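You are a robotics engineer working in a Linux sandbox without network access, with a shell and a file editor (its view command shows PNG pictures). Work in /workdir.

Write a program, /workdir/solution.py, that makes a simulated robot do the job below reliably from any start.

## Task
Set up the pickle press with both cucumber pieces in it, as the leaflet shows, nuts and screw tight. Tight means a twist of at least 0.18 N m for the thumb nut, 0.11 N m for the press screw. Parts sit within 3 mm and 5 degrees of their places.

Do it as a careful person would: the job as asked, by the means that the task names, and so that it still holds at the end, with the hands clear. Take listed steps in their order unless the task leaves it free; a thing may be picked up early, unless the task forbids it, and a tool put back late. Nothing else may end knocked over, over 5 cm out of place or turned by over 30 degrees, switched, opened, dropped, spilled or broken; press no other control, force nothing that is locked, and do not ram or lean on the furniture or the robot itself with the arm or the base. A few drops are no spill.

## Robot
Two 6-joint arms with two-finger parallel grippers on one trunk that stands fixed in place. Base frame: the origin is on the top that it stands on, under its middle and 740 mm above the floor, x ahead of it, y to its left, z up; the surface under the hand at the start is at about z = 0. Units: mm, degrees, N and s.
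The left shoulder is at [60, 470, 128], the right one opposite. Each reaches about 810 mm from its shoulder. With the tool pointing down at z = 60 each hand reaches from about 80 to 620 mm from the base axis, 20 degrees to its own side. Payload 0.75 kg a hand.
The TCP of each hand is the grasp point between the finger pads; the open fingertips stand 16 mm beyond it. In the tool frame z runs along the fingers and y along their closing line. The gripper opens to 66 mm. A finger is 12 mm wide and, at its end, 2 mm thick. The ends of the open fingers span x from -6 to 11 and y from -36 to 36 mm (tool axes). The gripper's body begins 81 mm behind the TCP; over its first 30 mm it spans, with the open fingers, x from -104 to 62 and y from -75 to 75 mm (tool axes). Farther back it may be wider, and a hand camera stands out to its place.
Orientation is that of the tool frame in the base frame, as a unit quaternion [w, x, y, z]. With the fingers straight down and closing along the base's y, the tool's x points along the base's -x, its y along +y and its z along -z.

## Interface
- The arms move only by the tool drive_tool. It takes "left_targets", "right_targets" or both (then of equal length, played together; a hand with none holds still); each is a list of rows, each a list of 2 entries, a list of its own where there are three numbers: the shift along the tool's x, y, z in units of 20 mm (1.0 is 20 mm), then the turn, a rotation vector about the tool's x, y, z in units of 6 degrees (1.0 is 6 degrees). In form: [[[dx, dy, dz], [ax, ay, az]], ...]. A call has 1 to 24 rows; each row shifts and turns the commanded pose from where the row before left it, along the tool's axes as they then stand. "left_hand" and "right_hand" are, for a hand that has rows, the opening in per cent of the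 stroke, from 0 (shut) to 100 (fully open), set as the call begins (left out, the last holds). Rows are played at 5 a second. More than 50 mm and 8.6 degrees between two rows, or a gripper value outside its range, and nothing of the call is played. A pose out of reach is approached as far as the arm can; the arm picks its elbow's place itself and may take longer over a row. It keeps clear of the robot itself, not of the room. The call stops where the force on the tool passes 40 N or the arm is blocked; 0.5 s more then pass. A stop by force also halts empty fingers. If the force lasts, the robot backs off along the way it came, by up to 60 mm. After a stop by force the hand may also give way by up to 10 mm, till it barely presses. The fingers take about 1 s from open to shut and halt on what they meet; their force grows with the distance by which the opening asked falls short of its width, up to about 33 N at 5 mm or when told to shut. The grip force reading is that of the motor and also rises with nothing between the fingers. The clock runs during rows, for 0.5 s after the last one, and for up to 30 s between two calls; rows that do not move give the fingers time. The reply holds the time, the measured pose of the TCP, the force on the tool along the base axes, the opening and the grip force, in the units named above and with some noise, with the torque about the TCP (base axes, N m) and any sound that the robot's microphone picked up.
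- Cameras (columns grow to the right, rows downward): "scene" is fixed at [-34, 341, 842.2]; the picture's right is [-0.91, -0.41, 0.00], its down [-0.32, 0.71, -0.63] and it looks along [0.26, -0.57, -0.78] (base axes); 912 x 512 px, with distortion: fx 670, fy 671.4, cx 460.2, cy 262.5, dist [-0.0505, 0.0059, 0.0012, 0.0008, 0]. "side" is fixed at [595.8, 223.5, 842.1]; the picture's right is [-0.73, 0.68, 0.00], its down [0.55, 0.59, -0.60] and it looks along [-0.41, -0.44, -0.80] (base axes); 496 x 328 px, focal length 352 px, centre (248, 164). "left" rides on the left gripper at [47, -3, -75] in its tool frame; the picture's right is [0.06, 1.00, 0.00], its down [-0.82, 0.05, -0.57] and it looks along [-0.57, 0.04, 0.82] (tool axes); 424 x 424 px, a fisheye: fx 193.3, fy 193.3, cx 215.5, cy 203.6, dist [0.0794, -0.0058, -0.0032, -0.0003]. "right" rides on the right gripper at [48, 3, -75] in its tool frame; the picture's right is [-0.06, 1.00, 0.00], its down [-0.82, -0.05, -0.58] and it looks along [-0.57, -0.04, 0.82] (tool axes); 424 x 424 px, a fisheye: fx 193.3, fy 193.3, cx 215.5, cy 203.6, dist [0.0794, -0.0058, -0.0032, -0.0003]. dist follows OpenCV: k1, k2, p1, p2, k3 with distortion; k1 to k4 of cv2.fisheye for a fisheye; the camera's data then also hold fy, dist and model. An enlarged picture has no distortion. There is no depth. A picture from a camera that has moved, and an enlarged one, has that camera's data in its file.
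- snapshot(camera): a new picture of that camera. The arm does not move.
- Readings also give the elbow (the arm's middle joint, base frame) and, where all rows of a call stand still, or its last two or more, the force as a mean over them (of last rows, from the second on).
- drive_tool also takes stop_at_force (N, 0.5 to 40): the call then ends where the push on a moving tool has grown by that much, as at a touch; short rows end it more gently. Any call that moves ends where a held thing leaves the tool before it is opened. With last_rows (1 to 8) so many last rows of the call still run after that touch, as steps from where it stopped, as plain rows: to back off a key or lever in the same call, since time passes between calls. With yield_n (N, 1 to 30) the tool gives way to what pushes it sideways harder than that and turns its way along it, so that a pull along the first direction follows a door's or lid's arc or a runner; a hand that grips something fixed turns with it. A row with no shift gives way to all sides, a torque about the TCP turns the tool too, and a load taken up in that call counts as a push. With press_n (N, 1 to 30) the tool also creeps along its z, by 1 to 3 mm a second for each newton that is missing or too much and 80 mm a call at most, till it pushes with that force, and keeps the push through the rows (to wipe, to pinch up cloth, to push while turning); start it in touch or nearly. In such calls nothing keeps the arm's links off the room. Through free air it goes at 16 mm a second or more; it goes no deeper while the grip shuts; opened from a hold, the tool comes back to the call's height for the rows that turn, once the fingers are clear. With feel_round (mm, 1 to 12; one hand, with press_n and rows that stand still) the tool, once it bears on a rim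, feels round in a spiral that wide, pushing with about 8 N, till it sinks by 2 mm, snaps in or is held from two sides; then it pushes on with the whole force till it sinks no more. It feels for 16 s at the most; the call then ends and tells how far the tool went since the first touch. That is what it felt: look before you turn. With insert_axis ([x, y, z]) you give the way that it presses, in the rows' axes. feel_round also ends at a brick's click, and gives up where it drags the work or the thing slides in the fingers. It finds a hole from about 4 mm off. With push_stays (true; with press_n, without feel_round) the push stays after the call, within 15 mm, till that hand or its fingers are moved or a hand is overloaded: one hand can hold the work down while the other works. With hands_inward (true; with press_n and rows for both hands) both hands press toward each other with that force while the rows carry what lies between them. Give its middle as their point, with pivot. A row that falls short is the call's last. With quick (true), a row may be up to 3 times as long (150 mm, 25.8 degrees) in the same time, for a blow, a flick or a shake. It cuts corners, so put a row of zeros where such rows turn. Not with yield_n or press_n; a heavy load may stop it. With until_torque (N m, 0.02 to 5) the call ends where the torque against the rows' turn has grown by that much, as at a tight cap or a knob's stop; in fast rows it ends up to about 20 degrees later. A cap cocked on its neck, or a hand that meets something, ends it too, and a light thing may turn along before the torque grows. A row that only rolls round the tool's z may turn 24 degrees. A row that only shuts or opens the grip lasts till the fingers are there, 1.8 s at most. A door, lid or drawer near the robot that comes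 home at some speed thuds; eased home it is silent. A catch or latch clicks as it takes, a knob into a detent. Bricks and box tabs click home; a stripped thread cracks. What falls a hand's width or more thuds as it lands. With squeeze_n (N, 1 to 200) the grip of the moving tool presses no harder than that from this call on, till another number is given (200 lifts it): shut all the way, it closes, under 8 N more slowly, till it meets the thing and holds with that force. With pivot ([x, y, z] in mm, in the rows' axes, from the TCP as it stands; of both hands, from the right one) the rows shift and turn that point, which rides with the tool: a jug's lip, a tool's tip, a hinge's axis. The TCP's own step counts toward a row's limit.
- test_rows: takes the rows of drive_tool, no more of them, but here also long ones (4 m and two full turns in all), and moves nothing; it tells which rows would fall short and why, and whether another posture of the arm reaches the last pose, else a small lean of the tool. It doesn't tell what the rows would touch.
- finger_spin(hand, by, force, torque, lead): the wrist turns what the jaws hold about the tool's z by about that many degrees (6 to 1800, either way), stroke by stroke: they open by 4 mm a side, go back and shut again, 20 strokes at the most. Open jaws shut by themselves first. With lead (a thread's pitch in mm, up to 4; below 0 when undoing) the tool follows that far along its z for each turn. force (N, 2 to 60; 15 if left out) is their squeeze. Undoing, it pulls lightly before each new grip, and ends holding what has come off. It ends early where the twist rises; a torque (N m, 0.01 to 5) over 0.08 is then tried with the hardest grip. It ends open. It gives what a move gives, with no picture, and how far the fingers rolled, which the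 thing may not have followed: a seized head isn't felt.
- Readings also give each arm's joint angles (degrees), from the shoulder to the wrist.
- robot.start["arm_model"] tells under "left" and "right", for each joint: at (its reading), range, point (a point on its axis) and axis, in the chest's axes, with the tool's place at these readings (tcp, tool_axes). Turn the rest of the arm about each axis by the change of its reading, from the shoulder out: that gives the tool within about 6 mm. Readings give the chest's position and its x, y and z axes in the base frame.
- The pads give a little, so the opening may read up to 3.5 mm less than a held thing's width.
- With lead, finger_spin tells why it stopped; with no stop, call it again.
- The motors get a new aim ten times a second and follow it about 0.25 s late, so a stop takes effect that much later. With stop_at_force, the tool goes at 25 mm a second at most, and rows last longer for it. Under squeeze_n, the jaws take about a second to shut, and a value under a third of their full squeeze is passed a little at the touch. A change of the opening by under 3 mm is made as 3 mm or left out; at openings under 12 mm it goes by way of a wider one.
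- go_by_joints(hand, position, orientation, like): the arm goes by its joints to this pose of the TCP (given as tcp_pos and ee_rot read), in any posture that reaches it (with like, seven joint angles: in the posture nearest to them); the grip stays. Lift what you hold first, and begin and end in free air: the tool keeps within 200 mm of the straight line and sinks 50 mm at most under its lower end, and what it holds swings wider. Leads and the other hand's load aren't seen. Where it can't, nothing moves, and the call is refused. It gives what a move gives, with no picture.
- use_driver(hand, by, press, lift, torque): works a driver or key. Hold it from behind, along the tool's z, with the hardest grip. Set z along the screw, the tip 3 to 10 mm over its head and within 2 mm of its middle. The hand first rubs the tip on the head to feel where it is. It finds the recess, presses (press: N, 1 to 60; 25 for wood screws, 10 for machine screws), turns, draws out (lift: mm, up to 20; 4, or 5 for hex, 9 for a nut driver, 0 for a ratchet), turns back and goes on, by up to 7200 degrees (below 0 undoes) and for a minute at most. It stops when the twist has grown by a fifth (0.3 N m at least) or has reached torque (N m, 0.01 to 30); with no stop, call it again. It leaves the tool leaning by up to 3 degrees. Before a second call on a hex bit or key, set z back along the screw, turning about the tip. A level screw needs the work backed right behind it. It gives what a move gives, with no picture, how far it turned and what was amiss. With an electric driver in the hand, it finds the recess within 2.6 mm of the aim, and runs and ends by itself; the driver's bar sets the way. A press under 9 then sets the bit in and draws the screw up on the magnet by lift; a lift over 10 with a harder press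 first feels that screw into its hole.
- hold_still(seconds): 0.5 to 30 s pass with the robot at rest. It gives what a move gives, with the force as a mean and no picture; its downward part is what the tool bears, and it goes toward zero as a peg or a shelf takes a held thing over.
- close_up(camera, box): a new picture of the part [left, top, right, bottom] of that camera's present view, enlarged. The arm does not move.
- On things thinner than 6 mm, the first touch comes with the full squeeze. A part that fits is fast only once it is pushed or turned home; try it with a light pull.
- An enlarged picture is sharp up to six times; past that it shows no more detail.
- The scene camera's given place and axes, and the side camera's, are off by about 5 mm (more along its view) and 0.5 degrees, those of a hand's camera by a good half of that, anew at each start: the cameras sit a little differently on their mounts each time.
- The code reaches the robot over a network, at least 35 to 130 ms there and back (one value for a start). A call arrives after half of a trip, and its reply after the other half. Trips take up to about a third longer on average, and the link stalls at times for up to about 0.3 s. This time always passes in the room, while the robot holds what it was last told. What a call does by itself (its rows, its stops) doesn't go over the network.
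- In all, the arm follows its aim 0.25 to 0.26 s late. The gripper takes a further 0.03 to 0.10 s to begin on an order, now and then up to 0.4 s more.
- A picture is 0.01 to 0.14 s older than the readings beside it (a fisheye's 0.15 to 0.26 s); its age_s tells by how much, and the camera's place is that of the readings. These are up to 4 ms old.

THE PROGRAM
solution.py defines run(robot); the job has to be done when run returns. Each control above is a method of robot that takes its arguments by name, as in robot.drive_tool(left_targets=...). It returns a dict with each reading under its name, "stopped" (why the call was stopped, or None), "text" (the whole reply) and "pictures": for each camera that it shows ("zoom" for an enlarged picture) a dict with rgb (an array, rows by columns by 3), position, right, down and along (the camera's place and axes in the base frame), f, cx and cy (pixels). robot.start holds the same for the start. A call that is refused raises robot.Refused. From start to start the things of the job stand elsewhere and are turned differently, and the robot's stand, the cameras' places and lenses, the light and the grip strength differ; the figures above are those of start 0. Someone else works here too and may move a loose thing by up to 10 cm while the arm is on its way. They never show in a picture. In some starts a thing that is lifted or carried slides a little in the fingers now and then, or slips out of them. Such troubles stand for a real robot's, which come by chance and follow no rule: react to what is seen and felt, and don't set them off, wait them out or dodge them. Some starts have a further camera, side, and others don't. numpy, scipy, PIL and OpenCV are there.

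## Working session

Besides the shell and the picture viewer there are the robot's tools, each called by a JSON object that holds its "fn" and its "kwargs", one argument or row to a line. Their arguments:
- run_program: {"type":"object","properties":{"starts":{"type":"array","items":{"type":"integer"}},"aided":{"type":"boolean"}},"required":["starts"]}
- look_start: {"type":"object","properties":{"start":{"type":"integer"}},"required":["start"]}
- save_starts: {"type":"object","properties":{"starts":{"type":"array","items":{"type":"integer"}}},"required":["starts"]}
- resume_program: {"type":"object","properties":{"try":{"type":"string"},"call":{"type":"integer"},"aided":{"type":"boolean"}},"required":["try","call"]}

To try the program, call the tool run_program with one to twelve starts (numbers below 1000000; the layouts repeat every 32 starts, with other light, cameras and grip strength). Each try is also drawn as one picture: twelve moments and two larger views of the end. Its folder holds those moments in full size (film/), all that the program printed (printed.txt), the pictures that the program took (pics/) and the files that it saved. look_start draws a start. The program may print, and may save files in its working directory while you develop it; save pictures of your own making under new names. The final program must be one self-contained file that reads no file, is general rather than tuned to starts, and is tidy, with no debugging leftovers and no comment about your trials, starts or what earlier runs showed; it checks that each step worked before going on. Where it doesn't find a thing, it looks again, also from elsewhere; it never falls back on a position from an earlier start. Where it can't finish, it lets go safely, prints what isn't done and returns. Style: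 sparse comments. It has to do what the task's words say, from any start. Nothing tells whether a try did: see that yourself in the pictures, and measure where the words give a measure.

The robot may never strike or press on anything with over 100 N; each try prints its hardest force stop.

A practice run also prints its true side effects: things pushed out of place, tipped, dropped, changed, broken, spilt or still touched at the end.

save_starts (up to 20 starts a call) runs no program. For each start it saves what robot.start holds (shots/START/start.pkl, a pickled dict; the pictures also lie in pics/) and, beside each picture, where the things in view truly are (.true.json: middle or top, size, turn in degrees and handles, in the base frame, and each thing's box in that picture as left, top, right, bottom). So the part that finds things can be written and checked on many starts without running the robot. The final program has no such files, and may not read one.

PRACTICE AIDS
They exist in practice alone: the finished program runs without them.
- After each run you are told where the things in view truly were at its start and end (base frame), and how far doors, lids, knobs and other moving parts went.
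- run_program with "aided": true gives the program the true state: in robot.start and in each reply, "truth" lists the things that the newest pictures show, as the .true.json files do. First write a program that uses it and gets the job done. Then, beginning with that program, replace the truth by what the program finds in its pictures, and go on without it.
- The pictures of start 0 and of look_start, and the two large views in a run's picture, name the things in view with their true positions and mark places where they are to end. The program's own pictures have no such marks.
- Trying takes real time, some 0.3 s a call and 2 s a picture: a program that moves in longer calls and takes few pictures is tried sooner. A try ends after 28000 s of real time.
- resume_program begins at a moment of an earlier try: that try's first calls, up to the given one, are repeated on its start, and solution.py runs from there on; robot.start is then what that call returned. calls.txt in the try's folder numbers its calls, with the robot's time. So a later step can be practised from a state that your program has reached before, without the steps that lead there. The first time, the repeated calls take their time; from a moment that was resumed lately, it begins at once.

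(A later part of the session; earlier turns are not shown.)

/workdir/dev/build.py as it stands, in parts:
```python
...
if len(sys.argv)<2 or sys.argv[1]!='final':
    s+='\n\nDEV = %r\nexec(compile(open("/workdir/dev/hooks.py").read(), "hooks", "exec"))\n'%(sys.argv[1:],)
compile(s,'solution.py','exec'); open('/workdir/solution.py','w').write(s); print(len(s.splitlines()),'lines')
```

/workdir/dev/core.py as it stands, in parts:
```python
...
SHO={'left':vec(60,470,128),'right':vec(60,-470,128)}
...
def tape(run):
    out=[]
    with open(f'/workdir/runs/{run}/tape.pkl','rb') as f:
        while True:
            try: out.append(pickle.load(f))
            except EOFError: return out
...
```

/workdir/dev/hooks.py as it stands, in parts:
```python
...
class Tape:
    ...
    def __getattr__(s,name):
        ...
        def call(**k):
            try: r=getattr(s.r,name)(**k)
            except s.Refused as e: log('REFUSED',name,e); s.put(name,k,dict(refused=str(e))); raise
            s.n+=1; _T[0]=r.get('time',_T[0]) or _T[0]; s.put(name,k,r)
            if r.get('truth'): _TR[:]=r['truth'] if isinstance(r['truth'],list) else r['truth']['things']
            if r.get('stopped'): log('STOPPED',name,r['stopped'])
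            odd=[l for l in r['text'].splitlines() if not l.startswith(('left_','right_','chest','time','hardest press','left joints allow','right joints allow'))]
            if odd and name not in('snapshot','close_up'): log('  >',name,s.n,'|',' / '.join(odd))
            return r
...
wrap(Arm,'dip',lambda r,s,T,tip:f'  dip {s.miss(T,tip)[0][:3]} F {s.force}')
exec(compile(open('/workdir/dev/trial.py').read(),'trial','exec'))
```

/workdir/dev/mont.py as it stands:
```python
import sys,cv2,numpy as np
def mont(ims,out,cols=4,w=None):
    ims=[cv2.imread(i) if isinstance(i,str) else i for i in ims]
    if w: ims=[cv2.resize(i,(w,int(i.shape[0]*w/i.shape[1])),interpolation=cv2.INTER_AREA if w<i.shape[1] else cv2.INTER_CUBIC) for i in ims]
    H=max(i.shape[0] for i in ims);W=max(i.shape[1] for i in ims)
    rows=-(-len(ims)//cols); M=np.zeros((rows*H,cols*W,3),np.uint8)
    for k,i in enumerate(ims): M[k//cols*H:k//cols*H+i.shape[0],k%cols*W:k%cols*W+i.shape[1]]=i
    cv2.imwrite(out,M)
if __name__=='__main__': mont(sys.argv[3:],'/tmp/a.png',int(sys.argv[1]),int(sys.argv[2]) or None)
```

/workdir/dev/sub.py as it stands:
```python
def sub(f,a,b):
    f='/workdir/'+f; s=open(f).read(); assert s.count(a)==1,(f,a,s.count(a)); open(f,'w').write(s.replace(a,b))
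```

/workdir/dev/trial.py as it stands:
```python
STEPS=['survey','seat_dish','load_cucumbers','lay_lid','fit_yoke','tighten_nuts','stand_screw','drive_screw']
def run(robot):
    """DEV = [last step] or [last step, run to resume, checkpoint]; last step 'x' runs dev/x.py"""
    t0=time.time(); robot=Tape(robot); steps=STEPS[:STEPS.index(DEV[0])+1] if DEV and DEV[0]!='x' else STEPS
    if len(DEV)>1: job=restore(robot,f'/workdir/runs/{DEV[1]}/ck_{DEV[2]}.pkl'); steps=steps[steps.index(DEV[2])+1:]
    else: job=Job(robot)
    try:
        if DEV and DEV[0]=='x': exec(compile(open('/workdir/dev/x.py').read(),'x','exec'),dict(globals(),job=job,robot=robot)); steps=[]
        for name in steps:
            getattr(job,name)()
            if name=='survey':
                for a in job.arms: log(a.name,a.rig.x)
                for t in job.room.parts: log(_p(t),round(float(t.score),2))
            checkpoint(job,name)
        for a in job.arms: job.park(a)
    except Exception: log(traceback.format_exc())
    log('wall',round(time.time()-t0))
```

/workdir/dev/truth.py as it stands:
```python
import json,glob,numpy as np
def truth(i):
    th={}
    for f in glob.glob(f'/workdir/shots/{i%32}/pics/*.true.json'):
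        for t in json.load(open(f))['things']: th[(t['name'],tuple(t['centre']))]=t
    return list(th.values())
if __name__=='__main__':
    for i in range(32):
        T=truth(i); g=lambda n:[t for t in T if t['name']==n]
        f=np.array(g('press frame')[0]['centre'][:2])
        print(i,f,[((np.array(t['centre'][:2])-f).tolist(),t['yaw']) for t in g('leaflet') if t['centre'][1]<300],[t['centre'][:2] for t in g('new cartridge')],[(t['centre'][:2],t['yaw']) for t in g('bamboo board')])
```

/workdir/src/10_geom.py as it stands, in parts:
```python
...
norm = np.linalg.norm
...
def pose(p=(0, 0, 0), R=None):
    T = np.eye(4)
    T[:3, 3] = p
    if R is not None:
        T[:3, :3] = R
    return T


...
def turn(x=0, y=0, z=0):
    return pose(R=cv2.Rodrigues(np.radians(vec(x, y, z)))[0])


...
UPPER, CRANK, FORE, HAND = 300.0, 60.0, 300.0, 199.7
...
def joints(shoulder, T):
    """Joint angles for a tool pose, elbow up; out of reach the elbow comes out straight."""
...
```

```bash
cd /workdir && cat > dev/brief.sh <<'E'
#!/bin/bash
# brief.sh RUN [from time] [to time] [pattern]
awk -v a=${2:-0} -v b=${3:-99999} '{t=substr($0,2,6)+0; if (substr($0,1,1)!="[" || (t>=a && t<=b)) print}' /workdir/runs/$1/log.txt | grep -E "${4:-PLAN|==|STOPPED|!!|>|check|lower|REFUSED|spot|Error|File|wall}" | grep -v settle | sed 's/  */ /g; s/\[ /[/g' | cut -c1-200
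E
chmod +x dev/brief.sh; dev/brief.sh 023_start34; echo; dev/brief.sh 023_start37; cat runs/023_start34/printed.txt
```

```text
[103.3] == checkpoint survey call 50
[103.3] PLAN dish [359.98 136.91 0.26] left final=True cost 2.6 lean 0 G [20. 41. 42.] goal [346.68 -68.37 22.55]
[138.3] lower #72 [0.56 0.3 0.07 -0.17 -0.08 0.26] F [6.6 -12.1 -0.8]
[143.4] check #77 [0.7 -0.53 -0.31 -0.08 0.05 0.21]
[144.6] == checkpoint seat_dish call 78
[144.6] PLAN cucumber [293.05 254.72 15.42] left final=True cost 2.0 lean 0 G [-9. 0. -0.] goal [364.12 -68.39 46.25]
[189.6] lower #104 [-0.18 3.89 -5.64 1.1 0.02 0.27] F [3. -8.8 11.6]
[194.4] check #109 [-0.68 1.81 -6. -0.9 3.8 -1.18]
[194.4] PLAN cucumber [27. 130.35 13.71] right final=True cost 12.8 lean 16 G [-9.98 0. -3.31] goal [329.64 -68.57 45.49]
[209.6] spot #114 True cucumber [86.35 177.79 13.5 ] h65.5 t92.4 s0.00/0 TRUE [85.0, 173.0, 15.0] 64.0
[209.6] !! pick Retry 1274
[209.6] PLAN cucumber [86.35 177.79 13.5 ] right final=True cost 16.0 lean 20 G [-9.64 -2.58 -3.31] goal [329.64 -68.57 45.49]
[245.0] lower #133 [-1.43 0.83 8.76 0.44 -0.29 -0.13] F [7.4 8.2 3.8]
[250.5] check #138 [-9.62 1.33 -5.63 -0.12 -0.32 -0.19]
[251.8] == checkpoint load_cucumbers call 139
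[251.8] PLAN lid [427.62 -288.8 0.06] right final=True cost 6.6 lean 0 G [0. -0. 28.] goal [346.74 -69.83 56.61]
[284.4] lower #160 [0.12 0.98 0.99 0.24 -0.18 -0.09] F [4.2 7.2 6. ]
[289.7] check #165 [0.32 0.9 0.09 0.1 -0.17 0.23]
[291.0] == checkpoint lay_lid call 166
[291.0] PLAN yoke [223.44 -80.35 -0.41] right final=True cost 0.8 lean 0 G [20. 0. 19.] goal [345.95 -69.04 92.37]
[303.5] !! pick Retry 1285
[303.5] PLAN yoke [223.1 -80.71 0.19] right final=True cost 0.8 lean 0 G [20. 0. 19.] goal [345.95 -69.04 92.37]
[326.8] lower #193 [1.44 0.61 32.07 0.12 0.09 -0.24] F [-3.5 -4.9 1.1]
[332.3] check #198 [0.22 0.22 0.24 -0.1 0. -0.13]
[333.5] == checkpoint fit_yoke call 199
[333.5] PLAN nut [236.37 -360.82 -0.29] right final=True cost 0.2 lean 0 G [-0. -0. 21.] goal [346.43 -158.56 115. ]
[367.3] lower #221 [0.25 -0.1 -0.52 0. 0.04 -0.02] F [-0.1 1.5 9.6]
[480.7] STOPPED drive_tool stopped in row 8 (right hand): the torque grew by the amount asked; the commanded pose is now the measured one
[480.7] > drive_tool 276 | stopped in row 8 (right hand): the torque grew by the amount asked; the commanded pose is now the measured one
[503.3] PLAN nut [104.44 -110.4 -0.18] left final=True cost 0.6 lean 0 G [0. 0. 21.] goal [345.62 21.35 115.04]
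[512.1] > drive_tool 302 | left hand out of reach, approached as far as the arm can: row 13 (row 13: the arm is stretched; short by 8.0 mm and 1.0 degrees)
[514.0] > drive_tool 305 | left hand out of reach, approached as far as the arm can: row 1 (row 1: the arm is stretched; short by 34.0 mm and 0.0 degrees)
[522.7] > drive_tool 309 | left hand out of reach, approached as far as the arm can: row 10 (row 10: joint 5 at its end (1 is at the shoulder); short by 16.0 mm and 0.0 degrees)
[526.2] > drive_tool 311 | left hand out of reach, approached as far as the arm can: row 2 (row 2: joint 5 at its end (1 is at the shoulder); short by 24.0 mm and 0.0 degrees)
[526.2] !! pick Retry 1285
[526.2] PLAN nut [104.67 -111.84 -0.18] left final=True cost 0.8 lean 0 G [0. 0. 21.] goal [345.62 21.35 115.04]
[529.5] > drive_tool 312 | left hand out of reach, approached as far as the arm can: row 1 (row 1: joint 5 at its end (1 is at the shoulder); short by 38.0 mm and 0.0 degrees)
[531.2] > drive_tool 315 | left hand out of reach, approached as far as the arm can: row 1 (row 1: joint 5 at its end (1 is at the shoulder); short by 38.0 mm and 0.0 degrees)
[555.5] > drive_tool 322 | left hand out of reach, approached as far as the arm can: row 1 (row 1: joint 5 at its end (1 is at the shoulder); short by 29.0 mm and 0.0 degrees)
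[555.5] !! pick Retry 1285
[555.5] PLAN nut [104.59 -111.63 -0.19] left final=True cost 0.7 lean 0 G [0. 0. 21.] goal [345.62 21.35 115.04]
[558.5] > drive_tool 323 | left hand out of reach, approached as far as the arm can: row 1 (row 1: joint 5 at its end (1 is at the shoulder); short by 36.0 mm and 1.0 degrees)
[559.7] > drive_tool 326 | left hand out of reach, approached as far as the arm can: row 1 (row 1: joint 5 at its end (1 is at the shoulder); short by 36.0 mm and 1.0 degrees)
[569.0] > drive_tool 330 | left hand out of reach, approached as far as the arm can: row 9 (row 9: joint 5 at its end (1 is at the shoulder); short by 9.0 mm and 0.0 degrees)
[575.1] > drive_tool 332 | left hand out of reach, approached as far as the arm can: row 4 (row 4: joint 5 at its end (1 is at the shoulder); short by 22.0 mm and 0.0 degrees)
[575.1] !! pick Retry 1285
[575.1] PLAN nut [104.34 -111.72 -0.19] left final=True cost 0.7 lean 0 G [0. 0. 21.] goal [345.62 21.35 115.04]
[578.0] > drive_tool 333 | left hand out of reach, approached as far as the arm can: row 1 (row 1: joint 5 at its end (1 is at the shoulder); short by 37.0 mm and 0.0 degrees)
[579.7] > drive_tool 336 | left hand out of reach, approached as far as the arm can: row 1 (row 1: joint 5 at its end (1 is at the shoulder); short by 36.0 mm and 1.0 degrees)
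[584.0] > drive_tool 337 | left hand out of reach, approached as far as the arm can: row 16 (row 16: joint 1 at its end (1 is at the shoulder); short by 13.0 mm and 0.0 degrees)
[598.9] > drive_tool 340 | left hand out of reach, approached as far as the arm can: row 16 (row 16: joint 6 at its end (1 is at the shoulder); short by 8.0 mm and 8.0 degrees)
[599.9] > drive_tool 341 | left hand out of reach, approached as far as the arm can: row 2 (row 2: joint 6 at its end (1 is at the shoulder); short by 5.0 mm and 8.0 degrees)
[601.2] > drive_tool 342 | left hand out of reach, approached as far as the arm can: row 3 (row 3: joint 6 at its end (1 is at the shoulder); short by 1.0 mm and 8.0 degrees)
[602.2] > drive_tool 343 | left hand out of reach, approached as far as the arm can: row 2 (row 2: joint 6 at its end (1 is at the shoulder); short by 3.0 mm and 7.0 degrees)
[603.0] > drive_tool 344 | left hand out of reach, approached as far as the arm can: row 1 (row 1: joint 6 at its end (1 is at the shoulder); short by 8.0 mm and 6.0 degrees)
[603.9] > drive_tool 345 | left hand out of reach, approached as far as the arm can: row 1 (row 1: joint 6 at its end (1 is at the shoulder); short by 13.0 mm and 7.0 degrees)
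[609.3] > drive_tool 346 | left hand out of reach, approached as far as the arm can: row 24 (row 24: joint 6 at its end (1 is at the shoulder); short by 26.0 mm and 8.0 degrees)
[610.3] > drive_tool 347 | left hand out of reach, approached as far as the arm can: row 1 (row 1: joint 6 at its end (1 is at the shoulder); short by 19.0 mm and 5.0 degrees)
[611.3] > drive_tool 348 | left hand out of reach, approached as far as the arm can: row 1 (row 1: joint 6 at its end (1 is at the shoulder); short by 7.0 mm and 4.0 degrees)
[613.1] > drive_tool 349 | left hand out of reach, approached as far as the arm can: row 6 (row 6: joint 5 at its end (1 is at the shoulder); short by 24.0 mm and 8.0 degrees)
[613.9] > drive_tool 350 | left hand out of reach, approached as far as the arm can: row 1 (row 1: joint 5 at its end (1 is at the shoulder); short by 16.0 mm and 7.0 degrees)
[614.7] > drive_tool 351 | left hand out of reach, approached as far as the arm can: row 1 (row 1: joint 5 at its end (1 is at the shoulder); short by 18.0 mm and 7.0 degrees)
[615.5] > drive_tool 352 | left hand out of reach, approached as far as the arm can: row 1 (row 1: joint 5 at its end (1 is at the shoulder); short by 17.0 mm and 5.0 degrees)
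[616.3] > drive_tool 353 | left hand out of reach, approached as far as the arm can: row 1 (row 1: joint 5 at its end (1 is at the shoulder); short by 15.0 mm and 6.0 degrees)
[617.1] > drive_tool 354 | left hand out of reach, approached as far as the arm can: row 1 (row 1: joint 5 at its end (1 is at the shoulder); short by 21.0 mm and 6.0 degrees)
[618.1] > drive_tool 355 | left hand out of reach, approached as far as the arm can: row 2 (row 2: joint 5 at its end (1 is at the shoulder); short by 24.0 mm and 8.0 degrees)
[619.1] > drive_tool 356 | left hand out of reach, approached as far as the arm can: row 2 (row 2: joint 6 at its end (1 is at the shoulder); short by 18.0 mm and 5.0 degrees)
[620.5] > drive_tool 357 | left hand out of reach, approached as far as the arm can: row 2 (row 2: joint 5 at its end (1 is at the shoulder); short by 12.0 mm and 6.0 degrees)
[621.3] > drive_tool 358 | left hand out of reach, approached as far as the arm can: row 1 (row 1: joint 5 at its end (1 is at the shoulder); short by 11.0 mm and 7.0 degrees)
[622.1] > drive_tool 359 | left hand out of reach, approached as far as the arm can: row 1 (row 1: joint 5 at its end (1 is at the shoulder); short by 14.0 mm and 5.0 degrees)
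[623.9] > drive_tool 360 | left hand out of reach, approached as far as the arm can: row 6 (row 6: joint 1 at its end (1 is at the shoulder); short by 9.0 mm and 1.0 degrees)
[624.9] > drive_tool 361 | left hand out of reach, approached as far as the arm can: row 2 (row 2: joint 1, 5 at its end (1 is at the shoulder); short by 13.0 mm and 4.0 degrees)
[625.7] > drive_tool 362 | left hand out of reach, approached as far as the arm can: row 1 (row 1: joint 1, 5 at its end (1 is at the shoulder); short by 9.0 mm and 2.0 degrees)
[627.5] > drive_tool 363 | left hand out of reach, approached as far as the arm can: row 6 (row 6: joint 1, 4 at its end (1 is at the shoulder); short by 7.0 mm and 7.0 degrees)
[628.3] > drive_tool 364 | left hand out of reach, approached as far as the arm can: row 1 (row 1: joint 1, 4 at its end (1 is at the shoulder); short by 5.0 mm and 2.0 degrees)
[630.2] > drive_tool 365 | left hand out of reach, approached as far as the arm can: row 6 (row 6: joint 1, 4, 6 at its end (1 is at the shoulder); short by 1.0 mm and 7.0 degrees)
[631.4] > drive_tool 366 | left hand out of reach, approached as far as the arm can: row 3 (row 3: joint 1, 4, 6 at its end (1 is at the shoulder); short by 10.0 mm and 2.0 degrees)
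[632.2] > drive_tool 367 | left hand out of reach, approached as far as the arm can: row 1 (row 1: joint 1, 4, 6 at its end (1 is at the shoulder); short by 8.0 mm and 3.0 degrees) / the left upper ar
[633.4] > drive_tool 368 | the left upper arm leant on something, up to 21 N
[634.3] > drive_tool 369 | left hand out of reach, approached as far as the arm can: row 1 (row 1: joint 1, 4, 6 at its end (1 is at the shoulder); short by 40.0 mm and 4.0 degrees) / the left upper a
[635.1] > drive_tool 370 | left hand out of reach, approached as far as the arm can: row 1 (row 1: joint 1, 4, 6 at its end (1 is at the shoulder); short by 19.0 mm and 6.0 degrees) / the left upper a
[636.0] > drive_tool 371 | left hand out of reach, approached as far as the arm can: row 1 (row 1: joint 1, 4, 6 at its end (1 is at the shoulder); short by 31.0 mm and 6.0 degrees) / the left upper a
[636.0] !! pick Retry 1285
[636.0] PLAN nut [104.15 -111.07 -0.19] left final=True cost 0.6 lean 0 G [0. 0. 21.] goal [345.62 21.35 115.04]
[639.2] > drive_tool 372 | left hand out of reach, approached as far as the arm can: row 1 (row 1: joint 1, 4 at its end (1 is at the shoulder); short by 22.0 mm and 7.0 degrees) / the left upper arm 
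[640.0] > drive_tool 373 | left hand out of reach, approached as far as the arm can: row 1 (row 1: joint 1, 4 at its end (1 is at the shoulder); short by 29.0 mm and 7.0 degrees) / the left upper arm 
[641.0] > drive_tool 374 | left hand out of reach, approached as far as the arm can: row 2 (row 2: joint 1, 6 at its end (1 is at the shoulder); short by 25.0 mm and 8.0 degrees) / the left upper arm 
[641.0] spot #376 False nut [104.15 -111.07 -0.19] h13.1 t0.0 s0.00/0 TRUE [103.0, -110.0, 8.0] -40.0
[642.5] STOPPED drive_tool stopped in row 2 (left hand): the arm was blocked (upper arm on something outside); the commanded pose is now the measured one
[642.5] > drive_tool 377 | left hand out of reach, approached as far as the arm can: row 1 (row 1: joint 4, 6 at its end (1 is at the shoulder); short by 15.0 mm and 5.0 degrees) / the left upper arm 
[642.5] spot #378 False nut [104.15 -111.07 -0.19] h13.1 t0.0 s0.00/0 TRUE [103.0, -110.0, 8.0] -40.0
[643.5] > go_by_joints 379 | the left upper arm leant on something, up to 8 N / stops so far: 1
[649.1] > drive_tool 380 | the left upper arm leant on something, up to 17 N / stops so far: 1
[652.6] > drive_tool 381 | left hand out of reach, approached as far as the arm can: row 14 (row 14: the arm can't take that pose from this posture; short by 13.0 mm and 4.0 degrees) / stops so far: 1
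[658.0] > drive_tool 382 | stops so far: 1
[663.5] > drive_tool 383 | stops so far: 1
[665.1] > drive_tool 384 | left hand out of reach, approached as far as the arm can: row 5 (row 5: the arm would meet the robot's body; short by 19.0 mm and 7.0 degrees) / stops so far: 1
[665.1] spot #385 True nut [104.53 -106.5 -0. ] h0.0 t0.0 s0.00/0 TRUE [103.0, -110.0, 8.0] -40.0
[665.1] !! pick Retry 1274
[665.1] PLAN nut [104.53 -106.5 -0. ] left final=True cost 0.2 lean 0 G [0. 0. 21.] goal [345.62 21.35 115.04]
[667.8] > drive_tool 386 | left hand out of reach, approached as far as the arm can: row 1 (row 1: the arm would meet the robot's body; short by 36.0 mm and 7.0 degrees) / stops so far: 1
[670.5] STOPPED drive_tool stopped in row 11 (left hand): the force on the tool passed its limit at 46 N (the readings are from after the stop); the commanded pose is now the measured one
[670.5] > drive_tool 387 | stops so far: 2, the hardest at 46 N / stopped in row 11 (left hand): the force on the tool passed its limit at 46 N (the readings are from after the stop); the commanded po
[670.5] spot #389 False nut [104.53 -106.5 -0. ] h0.0 t0.0 s0.00/0 TRUE [103.0, -110.0, 8.0] -40.0
[670.5] REFUSED go_by_joints it found no way there; nothing moved
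[676.1] > drive_tool 390 | stops so far: 2, the hardest at 46 N
[676.1] spot #391 True nut [103.46 -108.54 -0. ] h9.2 t0.0 s0.00/0 TRUE [103.0, -110.0, 8.0] -40.0
[676.1] !! pick Retry 1274
[676.1] PLAN nut [103.46 -108.54 -0. ] left final=True cost 0.3 lean 0 G [0. 0. 21.] goal [345.62 21.35 115.04]
[679.1] > go_by_joints 392 | stops so far: 2, the hardest at 46 N
[682.8] > drive_tool 393 | stops so far: 2, the hardest at 46 N
[684.5] > drive_tool 396 | stops so far: 2, the hardest at 46 N
[685.8] > drive_tool 397 | stops so far: 2, the hardest at 46 N
[687.2] > drive_tool 398 | stops so far: 2, the hardest at 46 N
[688.4] > drive_tool 399 | stops so far: 2, the hardest at 46 N
[689.6] > drive_tool 400 | stops so far: 2, the hardest at 46 N
[690.9] > drive_tool 401 | stops so far: 2, the hardest at 46 N
[692.3] > drive_tool 402 | stops so far: 2, the hardest at 46 N
[692.3] !! pick Retry 1285
[692.3] PLAN nut [103.95 -108.68 -0.01] left final=True cost 0.3 lean 0 G [0. 0. 21.] goal [345.62 21.35 115.04]
[695.6] > drive_tool 403 | stops so far: 2, the hardest at 46 N
[697.4] > drive_tool 406 | stops so far: 2, the hardest at 46 N
[698.6] > drive_tool 407 | stops so far: 2, the hardest at 46 N
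[699.8] > drive_tool 408 | stops so far: 2, the hardest at 46 N
[701.0] > drive_tool 409 | stops so far: 2, the hardest at 46 N
[702.9] > drive_tool 410 | stops so far: 2, the hardest at 46 N
[704.0] > drive_tool 411 | stops so far: 2, the hardest at 46 N
[705.3] > drive_tool 412 | stops so far: 2, the hardest at 46 N
[706.7] > drive_tool 413 | stops so far: 2, the hardest at 46 N
[708.1] > drive_tool 414 | stops so far: 2, the hardest at 46 N
[712.5] > drive_tool 415 | stops so far: 2, the hardest at 46 N
[715.1] > drive_tool 419 | stops so far: 2, the hardest at 46 N
[716.3] > drive_tool 420 | stops so far: 2, the hardest at 46 N
[717.5] > drive_tool 421 | stops so far: 2, the hardest at 46 N
[718.8] > drive_tool 422 | stops so far: 2, the hardest at 46 N
[720.0] > drive_tool 423 | stops so far: 2, the hardest at 46 N
[721.2] > drive_tool 424 | stops so far: 2, the hardest at 46 N
[722.4] > drive_tool 425 | stops so far: 2, the hardest at 46 N
[724.0] > drive_tool 426 | stops so far: 2, the hardest at 46 N
[725.9] > drive_tool 427 | stops so far: 2, the hardest at 46 N
[725.9] lower #427 [0.34 -0.06 0.09 0.15 -0.07 -0.02] F [5.7 -7. 1. ]
[728.1] > drive_tool 428 | stops so far: 2, the hardest at 46 N
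[730.3] > drive_tool 429 | stops so far: 2, the hardest at 46 N
[731.5] > drive_tool 430 | stops so far: 2, the hardest at 46 N
[734.1] > drive_tool 431 | stops so far: 2, the hardest at 46 N
[737.9] > drive_tool 432 | stops so far: 2, the hardest at 46 N
[739.3] > drive_tool 434 | stops so far: 2, the hardest at 46 N
[740.5] > drive_tool 435 | stops so far: 2, the hardest at 46 N
[743.3] > drive_tool 436 | stops so far: 2, the hardest at 46 N
[745.3] > drive_tool 437 | stops so far: 2, the hardest at 46 N
[748.9] > drive_tool 438 | stops so far: 2, the hardest at 46 N
[750.1] > drive_tool 439 | stops so far: 2, the hardest at 46 N
[752.5] > drive_tool 440 | stops so far: 2, the hardest at 46 N
[756.4] > drive_tool 441 | stops so far: 2, the hardest at 46 N
[757.7] > drive_tool 443 | stops so far: 2, the hardest at 46 N
[760.1] > drive_tool 444 | stops so far: 2, the hardest at 46 N
[761.4] > drive_tool 445 | stops so far: 2, the hardest at 46 N
[765.0] > drive_tool 446 | stops so far: 2, the hardest at 46 N
[766.2] > drive_tool 447 | stops so far: 2, the hardest at 46 N
[768.4] > drive_tool 448 | stops so far: 2, the hardest at 46 N
[772.2] > drive_tool 449 | stops so far: 2, the hardest at 46 N
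[773.6] > drive_tool 451 | stops so far: 2, the hardest at 46 N
[776.0] > drive_tool 452 | stops so far: 2, the hardest at 46 N
[778.0] > drive_tool 453 | stops so far: 2, the hardest at 46 N
[781.6] > drive_tool 454 | stops so far: 2, the hardest at 46 N
[783.0] > drive_tool 455 | stops so far: 2, the hardest at 46 N
[785.3] > drive_tool 456 | stops so far: 2, the hardest at 46 N
[789.1] > drive_tool 457 | stops so far: 2, the hardest at 46 N
[790.5] > drive_tool 459 | stops so far: 2, the hardest at 46 N
[791.7] > drive_tool 460 | stops so far: 2, the hardest at 46 N
[794.1] > drive_tool 461 | stops so far: 2, the hardest at 46 N
[796.1] > drive_tool 462 | stops so far: 2, the hardest at 46 N
[799.7] > drive_tool 463 | stops so far: 2, the hardest at 46 N
[800.9] > drive_tool 464 | stops so far: 2, the hardest at 46 N
[803.0] > drive_tool 465 | stops so far: 2, the hardest at 46 N
[806.8] > drive_tool 466 | stops so far: 2, the hardest at 46 N
[808.1] > drive_tool 468 | stops so far: 2, the hardest at 46 N
[810.8] > drive_tool 469 | stops so far: 2, the hardest at 46 N
[812.0] > drive_tool 470 | stops so far: 2, the hardest at 46 N
[815.6] > drive_tool 471 | stops so far: 2, the hardest at 46 N
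[817.0] > drive_tool 472 | stops so far: 2, the hardest at 46 N
[819.0] > drive_tool 473 | stops so far: 2, the hardest at 46 N
[822.9] > drive_tool 474 | stops so far: 2, the hardest at 46 N
[824.2] > drive_tool 476 | stops so far: 2, the hardest at 46 N
[826.6] > drive_tool 477 | stops so far: 2, the hardest at 46 N
[828.5] > drive_tool 478 | stops so far: 2, the hardest at 46 N
[832.1] > drive_tool 479 | stops so far: 2, the hardest at 46 N
[833.3] > drive_tool 480 | stops so far: 2, the hardest at 46 N
[834.5] > drive_tool 481 | stops so far: 2, the hardest at 46 N
[838.3] > drive_tool 482 | stops so far: 2, the hardest at 46 N
[840.9] > drive_tool 484 | stops so far: 2, the hardest at 46 N
[842.1] > drive_tool 485 | stops so far: 2, the hardest at 46 N
[844.4] STOPPED drive_tool stopped in row 9 (left hand): the torque grew by the amount asked; the commanded pose is now the measured one
[844.4] > drive_tool 486 | stops so far: 2, the hardest at 46 N / stopped in row 9 (left hand): the torque grew by the amount asked; the commanded pose is now the measured one
[845.8] > drive_tool 487 | stops so far: 2, the hardest at 46 N
[846.7] > go_by_joints 488 | stops so far: 2, the hardest at 46 N
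[848.3] > drive_tool 489 | stops so far: 2, the hardest at 46 N
[849.9] > drive_tool 490 | stops so far: 2, the hardest at 46 N
[851.2] > drive_tool 492 | stops so far: 2, the hardest at 46 N
[852.7] > drive_tool 493 | stops so far: 2, the hardest at 46 N
[853.5] > drive_tool 494 | stops so far: 2, the hardest at 46 N
[854.3] > drive_tool 495 | stops so far: 2, the hardest at 46 N
[855.1] > drive_tool 496 | stops so far: 2, the hardest at 46 N
[856.0] > drive_tool 497 | stops so far: 2, the hardest at 46 N
[856.8] > drive_tool 498 | stops so far: 2, the hardest at 46 N
[857.6] > drive_tool 499 | stops so far: 2, the hardest at 46 N
[858.4] > drive_tool 500 | stops so far: 2, the hardest at 46 N
[859.2] > drive_tool 501 | stops so far: 2, the hardest at 46 N
[860.0] > drive_tool 502 | stops so far: 2, the hardest at 46 N
[860.9] > drive_tool 503 | stops so far: 2, the hardest at 46 N
[861.7] > drive_tool 504 | stops so far: 2, the hardest at 46 N
[862.5] > drive_tool 505 | stops so far: 2, the hardest at 46 N
[863.3] > drive_tool 506 | stops so far: 2, the hardest at 46 N
[864.1] > drive_tool 507 | stops so far: 2, the hardest at 46 N
[865.7] > drive_tool 508 | stops so far: 2, the hardest at 46 N
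[867.4] > drive_tool 509 | stops so far: 2, the hardest at 46 N
[868.8] > drive_tool 510 | stops so far: 2, the hardest at 46 N
[869.6] > drive_tool 511 | stops so far: 2, the hardest at 46 N
[869.6] == checkpoint tighten_nuts call 511
[873.4] > drive_tool 512 | stops so far: 2, the hardest at 46 N
[873.4] wall 1636

[102.3] == checkpoint survey call 50
[102.3] PLAN dish [411.04 156.57 -0.07] left final=True cost 9.0 lean 28 G [5.63 41. 43.12] goal [397.03 -120.41 21.74]
[137.8] lower #74 [0.21 0.62 5.09 -0.43 -0.02 0.17] F [-4.8 7.8 5. ]
[142.9] check #79 [0.41 -0.13 -0.33 -0.19 0.18 -0.03]
[144.0] == checkpoint seat_dish call 80
[144.0] PLAN cucumber [95.29 45.29 13.66] right final=True cost 7.5 lean 15 G [-8.69 -2.33 -0. ] goal [414.44 -119.15 45.04]
[179.1] lower #98 [0.36 -0.11 0.16 -0.08 0.04 -0.12] F [0. 1. 4.8]
[184.5] check #103 [4.59 1.47 -6.16 0.4 2.51 -0.64]
[184.5] PLAN cucumber [286.16 95.15 19.11] right final=True cost 17.7 lean 0 G [-9. 0. -25.] goal [379.9 -120.14 44.58]
[218.0] lower #124 [0.22 0.36 0.41 -0.24 0.19 0.18] F [2. 0.9 1. ]
[222.3] check #129 [-7.34 -9.93 -5.59 -0.33 -3.85 1.56]
[223.5] == checkpoint load_cucumbers call 130
[223.5] PLAN lid [411.83 -412.96 0.58] right final=True cost 1.0 lean 0 G [0. 0. 28.] goal [397.13 -120.29 55.95]
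[256.1] lower #151 [0.6 -0.23 1.87 -0.11 -0.04 -0.41] F [5.2 5.4 -0.2]
[260.4] check #156 [0.28 0.24 -0.43 0.23 -0.12 -0.43]
[261.5] == checkpoint lay_lid call 157
[261.5] PLAN yoke [244.66 -107.65 -0.32] right final=True cost 0.6 lean 0 G [20. 0. 19.] goal [396.58 -120.71 91.9 ]
[265.6] spot #160 True yoke [211.29 -179.47 0.19] h76.8 t0.0 s0.03/9 TRUE [210.0, -179.0, 8.0] -103.0
[265.6] !! pick Retry 1274
[265.6] PLAN yoke [211.29 -179.47 0.19] right final=True cost 0.6 lean 0 G [20. 0. 19.] goal [396.58 -120.71 91.9 ]
[292.5] lower #180 [-0.68 -0.34 0.16 -0.15 0.2 0.06] F [6.2 6.1 2.9]
[296.9] check #185 [-0.7 -0.4 0.34 -0.1 0. 0.03]
[298.1] == checkpoint fit_yoke call 186
[298.1] PLAN nut [169.5 -105.3 -0.15] right final=True cost 0.1 lean 0 G [-0. -0. 21.] goal [396.2 -210.16 114.8 ]
[334.0] lower #211 [0.51 0.4 -0.42 0.16 -0.11 0.08] F [7.4 5.4 0.9]
[452.8] STOPPED drive_tool stopped in row 9 (right hand): the torque grew by the amount asked; the commanded pose is now the measured one
[452.8] > drive_tool 270 | stopped in row 9 (right hand): the torque grew by the amount asked; the commanded pose is now the measured one
[475.5] PLAN nut [82.2 -203.88 -0.07] right final=True cost 0.1 lean 0 G [0. -0. 21.] goal [396.67 -30.21 114.46]
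[503.5] lower #313 [0.3 0.6 -0.62 0.31 -0.44 0.05] F [9. 11.4 0.7]
[630.2] STOPPED drive_tool stopped in row 8 (right hand): the torque grew by the amount asked; the commanded pose is now the measured one
[630.2] > drive_tool 375 | stopped in row 8 (right hand): the torque grew by the amount asked; the commanded pose is now the measured one
[650.4] == checkpoint tighten_nuts call 394
[655.0] wall 1276
```

View /workdir/runs/023_start34/film.png

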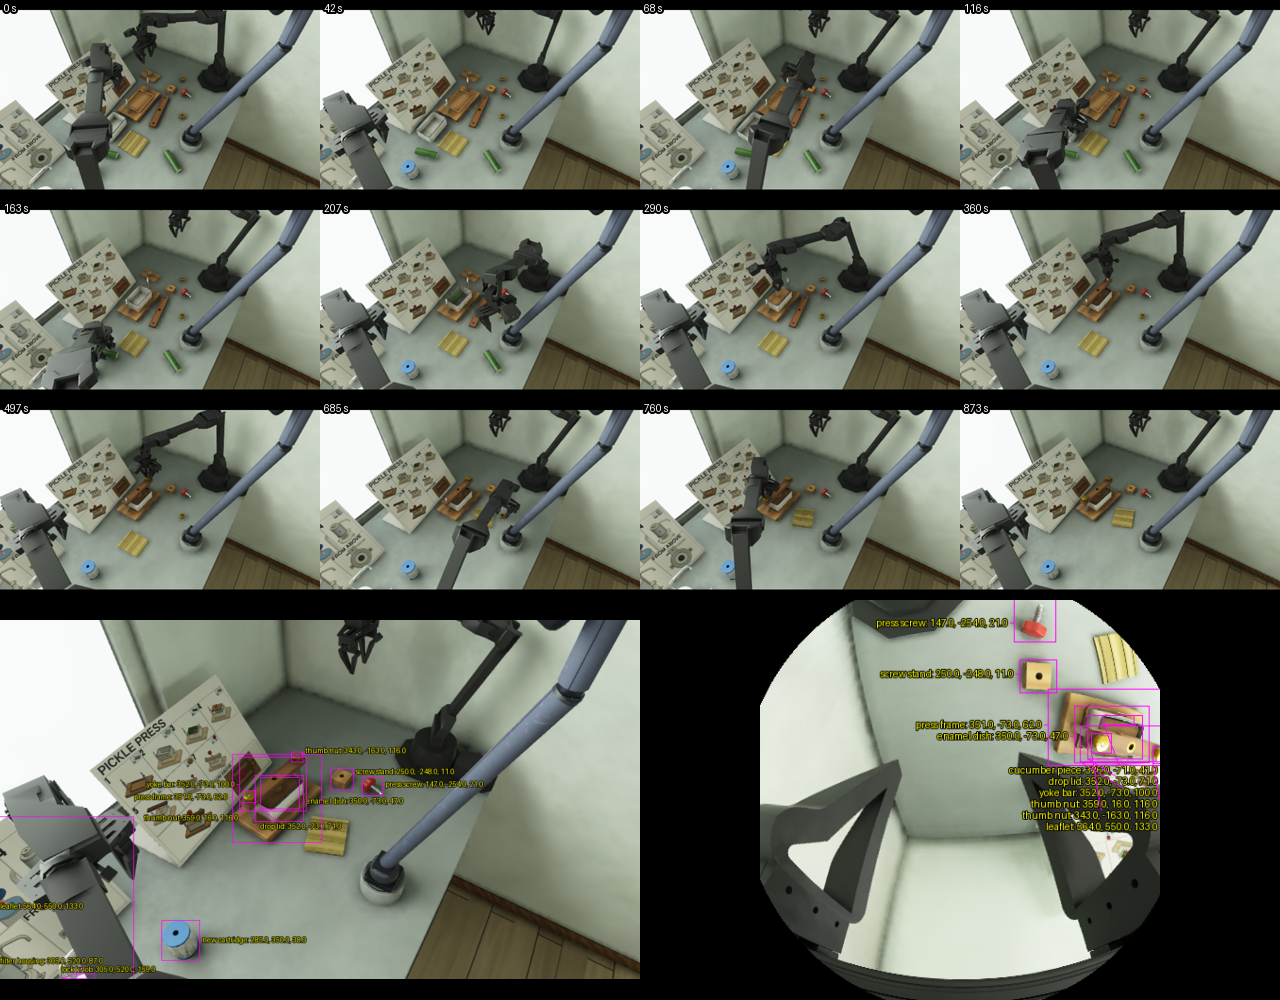

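```bash
cd /workdir && python3 - <<'E'
import sys; sys.path.insert(0,'/workdir/dev')
from sub import sub
sub('dev/hooks.py',"'hardest press',","'hardest press','stops so far','stopped in',")
from core import *
T=[x for x in tape('023_start34') if 'refused' not in x[2]]
for n in range(300,313):
    name,k,r=T[n]
    if 'left_joint angles' in r and name=='drive_tool': print(n,len(k.get('left_targets',[])),r['left_joint angles'],r['left_tcp_pos'],[l for l in r['text'].splitlines() if 'reach' in l][:1])
print({k:[(j['range']) for j in v['joints']] if 'joints' in v else v for k,v in T[0][2]['arm_model'].items()})
E
grep -n "^left" runs/023_start34/friction.txt | awk -F'[: ]' '{printf "%s q0", $1; for(i=5;i<=10;i++) printf " %.1f",$i; printf " | aim"; for(i=17;i<=22;i++) printf " %.1f",$i; printf " | q"; for(i=23;i<=28;i++) printf " %.1f",$i; print ""}' | awk '$1>140' | head -8
```

```text
300 0 [17.8, -19.0, 0.0, 96.9, 1.7, 101.3, 21.2] [300.5, 386.6, 294.3] []
301 0 [17.8, -19.0, 0.0, 96.9, 1.7, 101.3, 21.2] [300.5, 386.6, 294.3] []
302 24 [84.3, 44.3, 0.0, 13.2, 1.8, 122.1, 5.2] [104.8, -34.9, 262.4] ['left hand out of reach, approached as far as the arm can: row 13 (row 13: the arm is stretched; short by 8.0 mm and 1.0 degrees)']
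305 15 [84.4, 44.1, 0.0, 14.2, 1.7, 121.7, 4.8] [104.4, -34.4, 260.2] ['left hand out of reach, approached as far as the arm can: row 1 (row 1: the arm is stretched; short by 34.0 mm and 0.0 degrees)']
306 10 [84.3, -6.2, 0.0, 95.1, 0.2, 101.7, 2.1] [87.9, 181.2, 242.3] []
307 6 [84.9, 10.3, 0.0, 86.7, 1.9, 83.1, 5.4] [89.7, 61.1, 176.7] []
308 5 [84.8, 20.5, 0.0, 63.4, 1.8, 93.9, 4.8] [96.3, 4.5, 220.2] []
309 24 [84.7, 28.8, 0.0, 22.1, 1.9, 125.7, 5.1] [95.4, 29.9, 351.7] ['left hand out of reach, approached as far as the arm can: row 10 (row 10: joint 5 at its end (1 is at the shoulder); short by 16.0 mm and 0.0 degrees)']
310 9 [84.7, 30.1, 0.0, 39.1, 2.0, 108.3, 4.8] [98.7, -19.6, 265.2] []
311 14 [84.7, 37.1, 0.0, 16.0, 2.3, 124.3, 5.0] [97.2, -5.8, 312.2] ['left hand out of reach, approached as far as the arm can: row 2 (row 2: joint 5 at its end (1 is at the shoulder); short by 24.0 mm and 0.0 degrees)']
312 17 [84.7, 37.9, 0.0, 13.6, 2.5, 125.8, 5.0] [96.8, -4.2, 315.4] ['left hand out of reach, approached as far as the arm can: row 1 (row 1: joint 5 at its end (1 is at the shoulder); short by 38.0 mm and 0.0 degrees)']
{'left': {'at': [52.67, 22.37, 0.0, 55.53, -0.02, 102.85, 52.63], 'range': [[-175.0, 175.0], [-104.0, 70.0], [0.0, 0.0], [2.0, 178.0], [-175.0, 175.0], [-105.0, 126.0], [-175.0, 175.0]], 'point': [[60.0, 470.0, -48.0], [60.0, 470.0, 0.0], [60.0, 470.0, 0.0], [162.6, 335.4, 254.8], [281.2, 179.9, 296.7], [340.5, 102.2, 317.7], [339.7, 103.3, 213.0]], 'axis': [[0.0, 0.0, -1.0], [0.7951, 0.6064, 0.0], [0.0, 0.0, 0.0], [0.7951, 0.6064, 0.0], [-0.5929, 0.7775, -0.2096], [0.7951, 0.6065, 0.0003], [0.0077, -0.0106, 0.9999]], 'slides': [False, False, False, False, False, False, False], 'tcp': [339.1, 104.3, 118.0], 'tool_axes': [[-1.0, -0.0003, 0.0069],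 [-0.0002, 0.9999, 0.0106], [-0.0069, 0.0106, -0.9999]]}, 'right': {'at': [41.48, 10.97, 0.0, 77.45, 0.01, 92.32, 41.37], 'range': [[-175.0, 175.0], [-104.0, 70.0], [0.0, 0.0], [2.0, 178.0], [-175.0, 175.0], [-105.0, 126.0], [-175.0, 175.0]], 'point': [[60.0, -470.0, -48.0], [60.0, -470.0, 0.0], [60.0, -470.0, 0.0], [146.6, -393.5, 283.2], [296.3, -261.0, 288.7], [371.2, -194.8, 291.5], [370.2, -195.7, 186.8]], 'axis': [[0.0, 0.0, 1.0], [-0.6624, 0.7492, 0.0], [0.0, 0.0, 0.0], [-0.6624, 0.7492, 0.0], [0.7489, 0.6621, 0.0276], [-0.6624, 0.7492, 0.0002], [-0.0098, -0.0084, -0.9999]], 'slides': [False, False, False, False, False, False, False], 'tcp': [369.4, -196.5, 91.8], 'tool_axes': [[-1.0, -0.0011, 0.009], [-0.0012, 1.0, -0.0084], [-0.009, -0.0084, -0.9999]]}}
158 q0 -17.9 -18.1 96.6 -1.6 101.5 -21.0 | aim -85.4 56.5 27.1 -1.8 95.0 -4.8 | q -84.3 44.3 13.2 -1.8 122.1 -5.2
159 q0 -84.3 44.3 13.2 -1.8 122.1 -5.2 | aim -85.6 56.6 34.7 -1.9 87.8 -4.5 | q -84.4 44.0 14.2 -1.7 121.8 -4.9
160 q0 -84.4 44.0 14.2 -1.7 121.8 -4.9 | aim -85.9 19.8 105.3 -0.7 64.1 -2.3 | q -84.3 -6.3 95.2 -0.2 101.7 -2.1
161 q0 -84.3 -6.3 95.2 -0.2 101.7 -2.1 | aim -86.5 41.4 81.3 -2.6 56.4 -5.2 | q -84.9 10.2 86.7 -1.9 83.1 -5.4
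162 q0 -84.9 10.2 86.7 -1.9 83.1 -5.4 | aim -86.0 46.7 61.9 -2.2 68.8 -4.4 | q -84.8 20.5 63.5 -1.8 94.0 -4.9
163 q0 -84.8 20.5 63.5 -1.8 94.0 -4.9 | aim -85.6 56.9 35.7 -2.3 84.9 -4.4 | q -84.7 30.0 39.1 -2.0 108.3 -4.9
164 q0 -84.7 30.0 39.1 -2.0 108.3 -4.9 | aim -85.6 57.5 25.1 -2.3 94.9 -4.4 | q -84.7 37.0 16.0 -2.3 124.4 -5.0
165 q0 -84.7 37.0 16.0 -2.3 124.4 -5.0 | aim -85.6 57.5 25.1 -2.3 94.9 -4.4 | q -84.7 37.9 13.6 -2.5 125.8 -5.0
```

```bash
cd /workdir && python3 - <<'E'
import sys; sys.path.insert(0,'/workdir/dev')
from core import *
T=[x for x in tape('023_start34') if 'refused' not in x[2]]
C=None
for n in range(1,306):
    name,k,r=T[n]
    if name=='go_by_joints' and k['hand']=='left':
        o=k['orientation']; C=pose(k['position'],Rotation.from_quat([*o[1:],o[0]]).as_matrix()); print(n,'abs')
    if name=='drive_tool' and 'left_targets' in k and C is not None:
        for i,(d,a) in enumerate(k['left_targets']):
            C=C@pose(np.array(d)*20,turn(*np.array(a)*6)[:3,:3])
            if n==302: print(i+1,C[:3,3],joints(SHO['left'],C), norm(C[:3,3]-HAND*C[:3,2]-SHO['left']).round(1))
        if n in(302,305): print(r['text'][-600:],r['time'],T[n-1][2].get('time'))
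E
```

```text
3 abs
1 [319.57 354.88 302.84] [-22.93 -13.05  89.81  -1.44 102.9  -19.73] 469.2
2 [328.21 317.92 309.97] [-28.63  -8.19  83.5   -1.48 104.27 -18.36] 489.6
3 [331.62 278.41 314.85] [-34.32  -3.34  77.18  -1.52 105.64 -17.  ] 508.6
4 [329.28 237.18 317.49] [-40.01   1.51  70.87  -1.55 107.01 -15.64] 525.9
5 [320.9  195.54 317.93] [-45.66   6.32  64.61  -1.59 108.36 -14.29] 541.6
6 [306.82 155.37 316.32] [-51.12  10.99  58.55  -1.62 109.68 -12.98] 555.2
7 [287.56 117.53 312.9 ] [-56.42  15.51  52.68  -1.66 110.95 -11.71] 566.9
8 [263.66  82.61 307.88] [-61.55  19.89  46.99  -1.69 112.19 -10.48] 576.8
9 [235.7   51.1  301.45] [-66.55  24.16  41.45  -1.73 113.39  -9.28] 585.1
10 [204.31  23.37 293.77] [-71.41  28.32  36.05  -1.75 114.56  -8.12] 591.9
11 [170.03  -0.32 284.97] [-76.17  32.39  30.78  -1.78 115.7   -6.98] 597.2
12 [133.4  -19.78 275.2 ] [-80.83  36.38  25.61  -1.81 116.82  -5.86] 601.2
13 [ 94.97 -34.88 264.54] [-85.4   40.3   20.54  -1.83 117.92  -4.77] 604.0
14 [ 94.97 -34.88 264.54] [-85.4   40.3   20.54  -1.83 117.92  -4.77] 604.0
15 [ 94.72 -34.96 262.69] [-85.4   36.09  28.86  -1.83 112.42  -4.77] 598.8
16 [ 95.56 -46.57 221.9 ] [-85.4   39.46  31.07  -1.83 110.05  -4.77] 597.0
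17 [ 96.63 -62.46 182.54] [-85.4   41.47  35.22  -1.83 103.84  -4.77] 592.8
18 [ 97.94 -79.95 148.45] [-85.4   45.    35.34  -1.83  99.39  -4.77] 592.7
19 [ 99.39 -98.57 117.02] [-85.4   49.75  32.49  -1.83  96.35  -4.77] 595.6
20 [ 100.7  -114.98   77.89] [-85.4   56.47  27.07  -1.83  95.01  -4.77] 600.2
21 [ 100.7  -114.98   77.89] [-85.4   56.47  27.07  -1.83  95.01  -4.77] 600.2
22 [ 100.7  -114.98   77.89] [-85.4   56.47  27.07  -1.83  95.01  -4.77] 600.2
23 [ 100.7  -114.98   77.89] [-85.4   56.47  27.07  -1.83  95.01  -4.77] 600.2
24 [ 100.7  -114.98   77.89] [-85.4   56.47  27.07  -1.83  95.01  -4.77] 600.2
219.1, 301.1]
left hand out of reach, approached as far as the arm can: row 13 (row 13: the arm is stretched; short by 8.0 mm and 1.0 degrees)
right_tcp_pos: [298.9, -390.6, 291.2]
right_ee_rot: [-0.002, 0.012, 1.0, 0.003]
right_force: [2.9, 0.9, 2.6]
right_ft_torque: [-0.01, -0.12, 0.0]
right_gripper_width: 65.7
right_finger_force: 0.1
right_joint angles: [18.0, -19.1, 0.0, 97.6, 0.5, 101.6, 19.5]
right_elbow: [19.9, -483.0, 431.1]
left joints allow a turn about the tool's z of: [180.0, -170.0]
chest position: [-0.1, -0.0, 127.8]
chest axes: [[1.0, 0.0, 0.0], [0.0, 1.0, 0.0], [0.0, 0.0, 1.0]] 512.1 508.5
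, 219.9, 302.0]
left hand out of reach, approached as far as the arm can: row 1 (row 1: the arm is stretched; short by 34.0 mm and 0.0 degrees)
right_tcp_pos: [298.6, -390.7, 291.1]
right_ee_rot: [-0.002, 0.012, 1.0, 0.003]
right_force: [2.5, 1.4, 0.2]
right_ft_torque: [0.0, -0.1, -0.01]
right_gripper_width: 65.7
right_finger_force: 0.1
right_joint angles: [18.0, -19.2, 0.0, 97.7, 0.5, 101.6, 19.5]
right_elbow: [19.9, -483.0, 431.1]
left joints allow a turn about the tool's z of: [180.0, -170.0]
chest position: [-0.1, -0.0, 127.8]
chest axes: [[1.0, 0.0, 0.0], [0.0, 1.0, 0.0], [0.0, 0.0, 1.0]] 514.0 None
```

```bash
cd /workdir && sed -i 's/ | grep -v settle | / | grep -v "| stops so far[^\/]*$" | /; s/check|lower/check #|lower #/; s/|>|/| > |/' dev/brief.sh && dev/brief.sh 023_start34 291 333 . ; dev/brief.sh 023_start37 334 476 'refit|settle' | cut -c1-110
```

```text
[291.0] == checkpoint lay_lid call 166
[291.0] PLAN yoke [223.44 -80.35 -0.41] right final=True cost 0.8 lean 0 G [20. 0. 19.] goal [345.95 -69.04 92.37]
[295.3] refit #169 True yoke [223.1 -80.71 0.19] h102.1 t0.1 s1.00/335 TRUE [222.0, -81.0, 8.0] -78.0
[301.9] settle [0.89 2.23 0.09] -> [-2.08 -5.1 -3.78 -0.9 0.47 -0.13] 3 False
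[303.5] !! pick Retry 1285
[303.5] PLAN yoke [223.1 -80.71 0.19] right final=True cost 0.8 lean 0 G [20. 0. 19.] goal [345.95 -69.04 92.37]
[306.3] refit #178 True yoke [223.01 -80.66 0.27] h102.1 t0.2 s1.00/335 TRUE [222.0, -81.0, 8.0] -78.0
[310.7] picked #181 w 33.0 off [-0.53 0.03 -1.54 0.02 -0.02 0.1 ]
[315.6] refit #185 True yoke [346.26 -67.35 141.35] h90.4 t0.2 s0.70/166 TRUE [345.0, -68.0, 149.0] -90.0
[315.6] inspect #185 w 33.0 off [-0.55 0.34 -1.19 -0.06 -0.27 -0.22] yoke [346.26 -67.35 141.35] h90.4 t0.2 s0.70/166 TRUE [345.0, -68.0, 149.0] -90.0
[315.6] refit #185 True frame [346.17 -68.31 0.16] h90.1 t0.1 s0.98/89 TRUE [345.0, -70.0, 62.0] -90.0
[324.6] settle [-0.13 -0.05 2.57] -> [0.58 0.16 -1.03 -0.26 -0.13 0.01] 6 False
[326.8] dip [-1.44 -0.61 -5.07] F [-3.5 -4.9 1.1]
[326.8] lower #193 [1.44 0.61 32.07 0.12 0.09 -0.24] F [-3.5 -4.9 1.1]
[332.3] refit #198 True frame [346.39 -68.5 0.05] h90.1 t0.1 s1.00/144 TRUE [345.0, -70.0, 62.0] -90.0
[332.3] refit #198 True yoke [346.46 -68.32 92.29] h90.0 t0.1 s0.72/245 TRUE [345.0, -69.0, 100.0] -90.0
[332.3] check #198 [0.22 0.22 0.24 -0.1 0. -0.13]
[345.3] refit #217 True nut [396.81 -210.74 113.29] h-0.0 t0.0 s0.90/36 TRUE [395.0, -210.0, 123.0] -134.0
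[347.8] settle [0.19 -0.06 -4.47] -> [0.4 0.14 0.41 -1.01 1.08 0.01] 2 True
[363.6] refit #226 True nut [395.68 -211.5 111.89] h-0.0 t0.0 s0.85/34 TRUE [394.0, -211.0, 122.0] -85.0
[364.9] settle [-1.66 -0.8 -4.89] -> [0.13 0.43 -0.36 -0.21 0.16 0.16] 1 True
[379.5] refit #234 True nut [395.36 -211.79 110.7 ] h-0.0 t0.0 s0.80/32 TRUE [394.0, -211.0, 121.0] -40.0
[380.8] settle [0.29 1.23 -3.57] -> [-0.35 0.22 -1.06 -0.55 0.73 -0.05] 1 True
[395.9] refit #242 True nut [395.13 -212.1 109.33] h-0.0 t0.0 s0.88/35 TRUE [394.0, -211.0, 119.0] 5.0
[397.2] settle [-2.1 -2.17 -7.18] -> [-0.18 -0.9 0.65 -0.16 0.66 0.1 ] 1 True
[412.4] refit #250 True nut [396.41 -212.12 108.54] h0.0 t0.0 s0.85/34 TRUE [395.0, -211.0, 118.0] 59.0
[414.9] settle [2.99 1.56 -2.44] -> [-0.31 0.47 -0.65 -0.2 1.12 0.48] 2 True
[430.0] refit #259 True nut [396.45 -211.81 107.55] h0.0 t0.0 s0.80/32 TRUE [395.0, -211.0, 117.0] 102.0
[445.2] refit #266 True nut [396.38 -212.57 106.67] h0.0 t0.0 s0.90/36 TRUE [395.0, -212.0, 116.0] 148.0
[446.5] settle [-2.8 -3.93 -7.3 ] -> [-0.02 -0.43 -1.4 -0.43 0.73 0.12] 1 True
[457.9] refit #275 True nut [401.07 -210.9 105.96] h-0.0 t0.0 s0.75/30 TRUE [399.0, -211.0, 116.0] 5.0
[460.4] settle [3.72 -0.29 -0.39] -> [-0.71 -0.73 -0.65 -0.01 0.4 0. ] 2 True
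```

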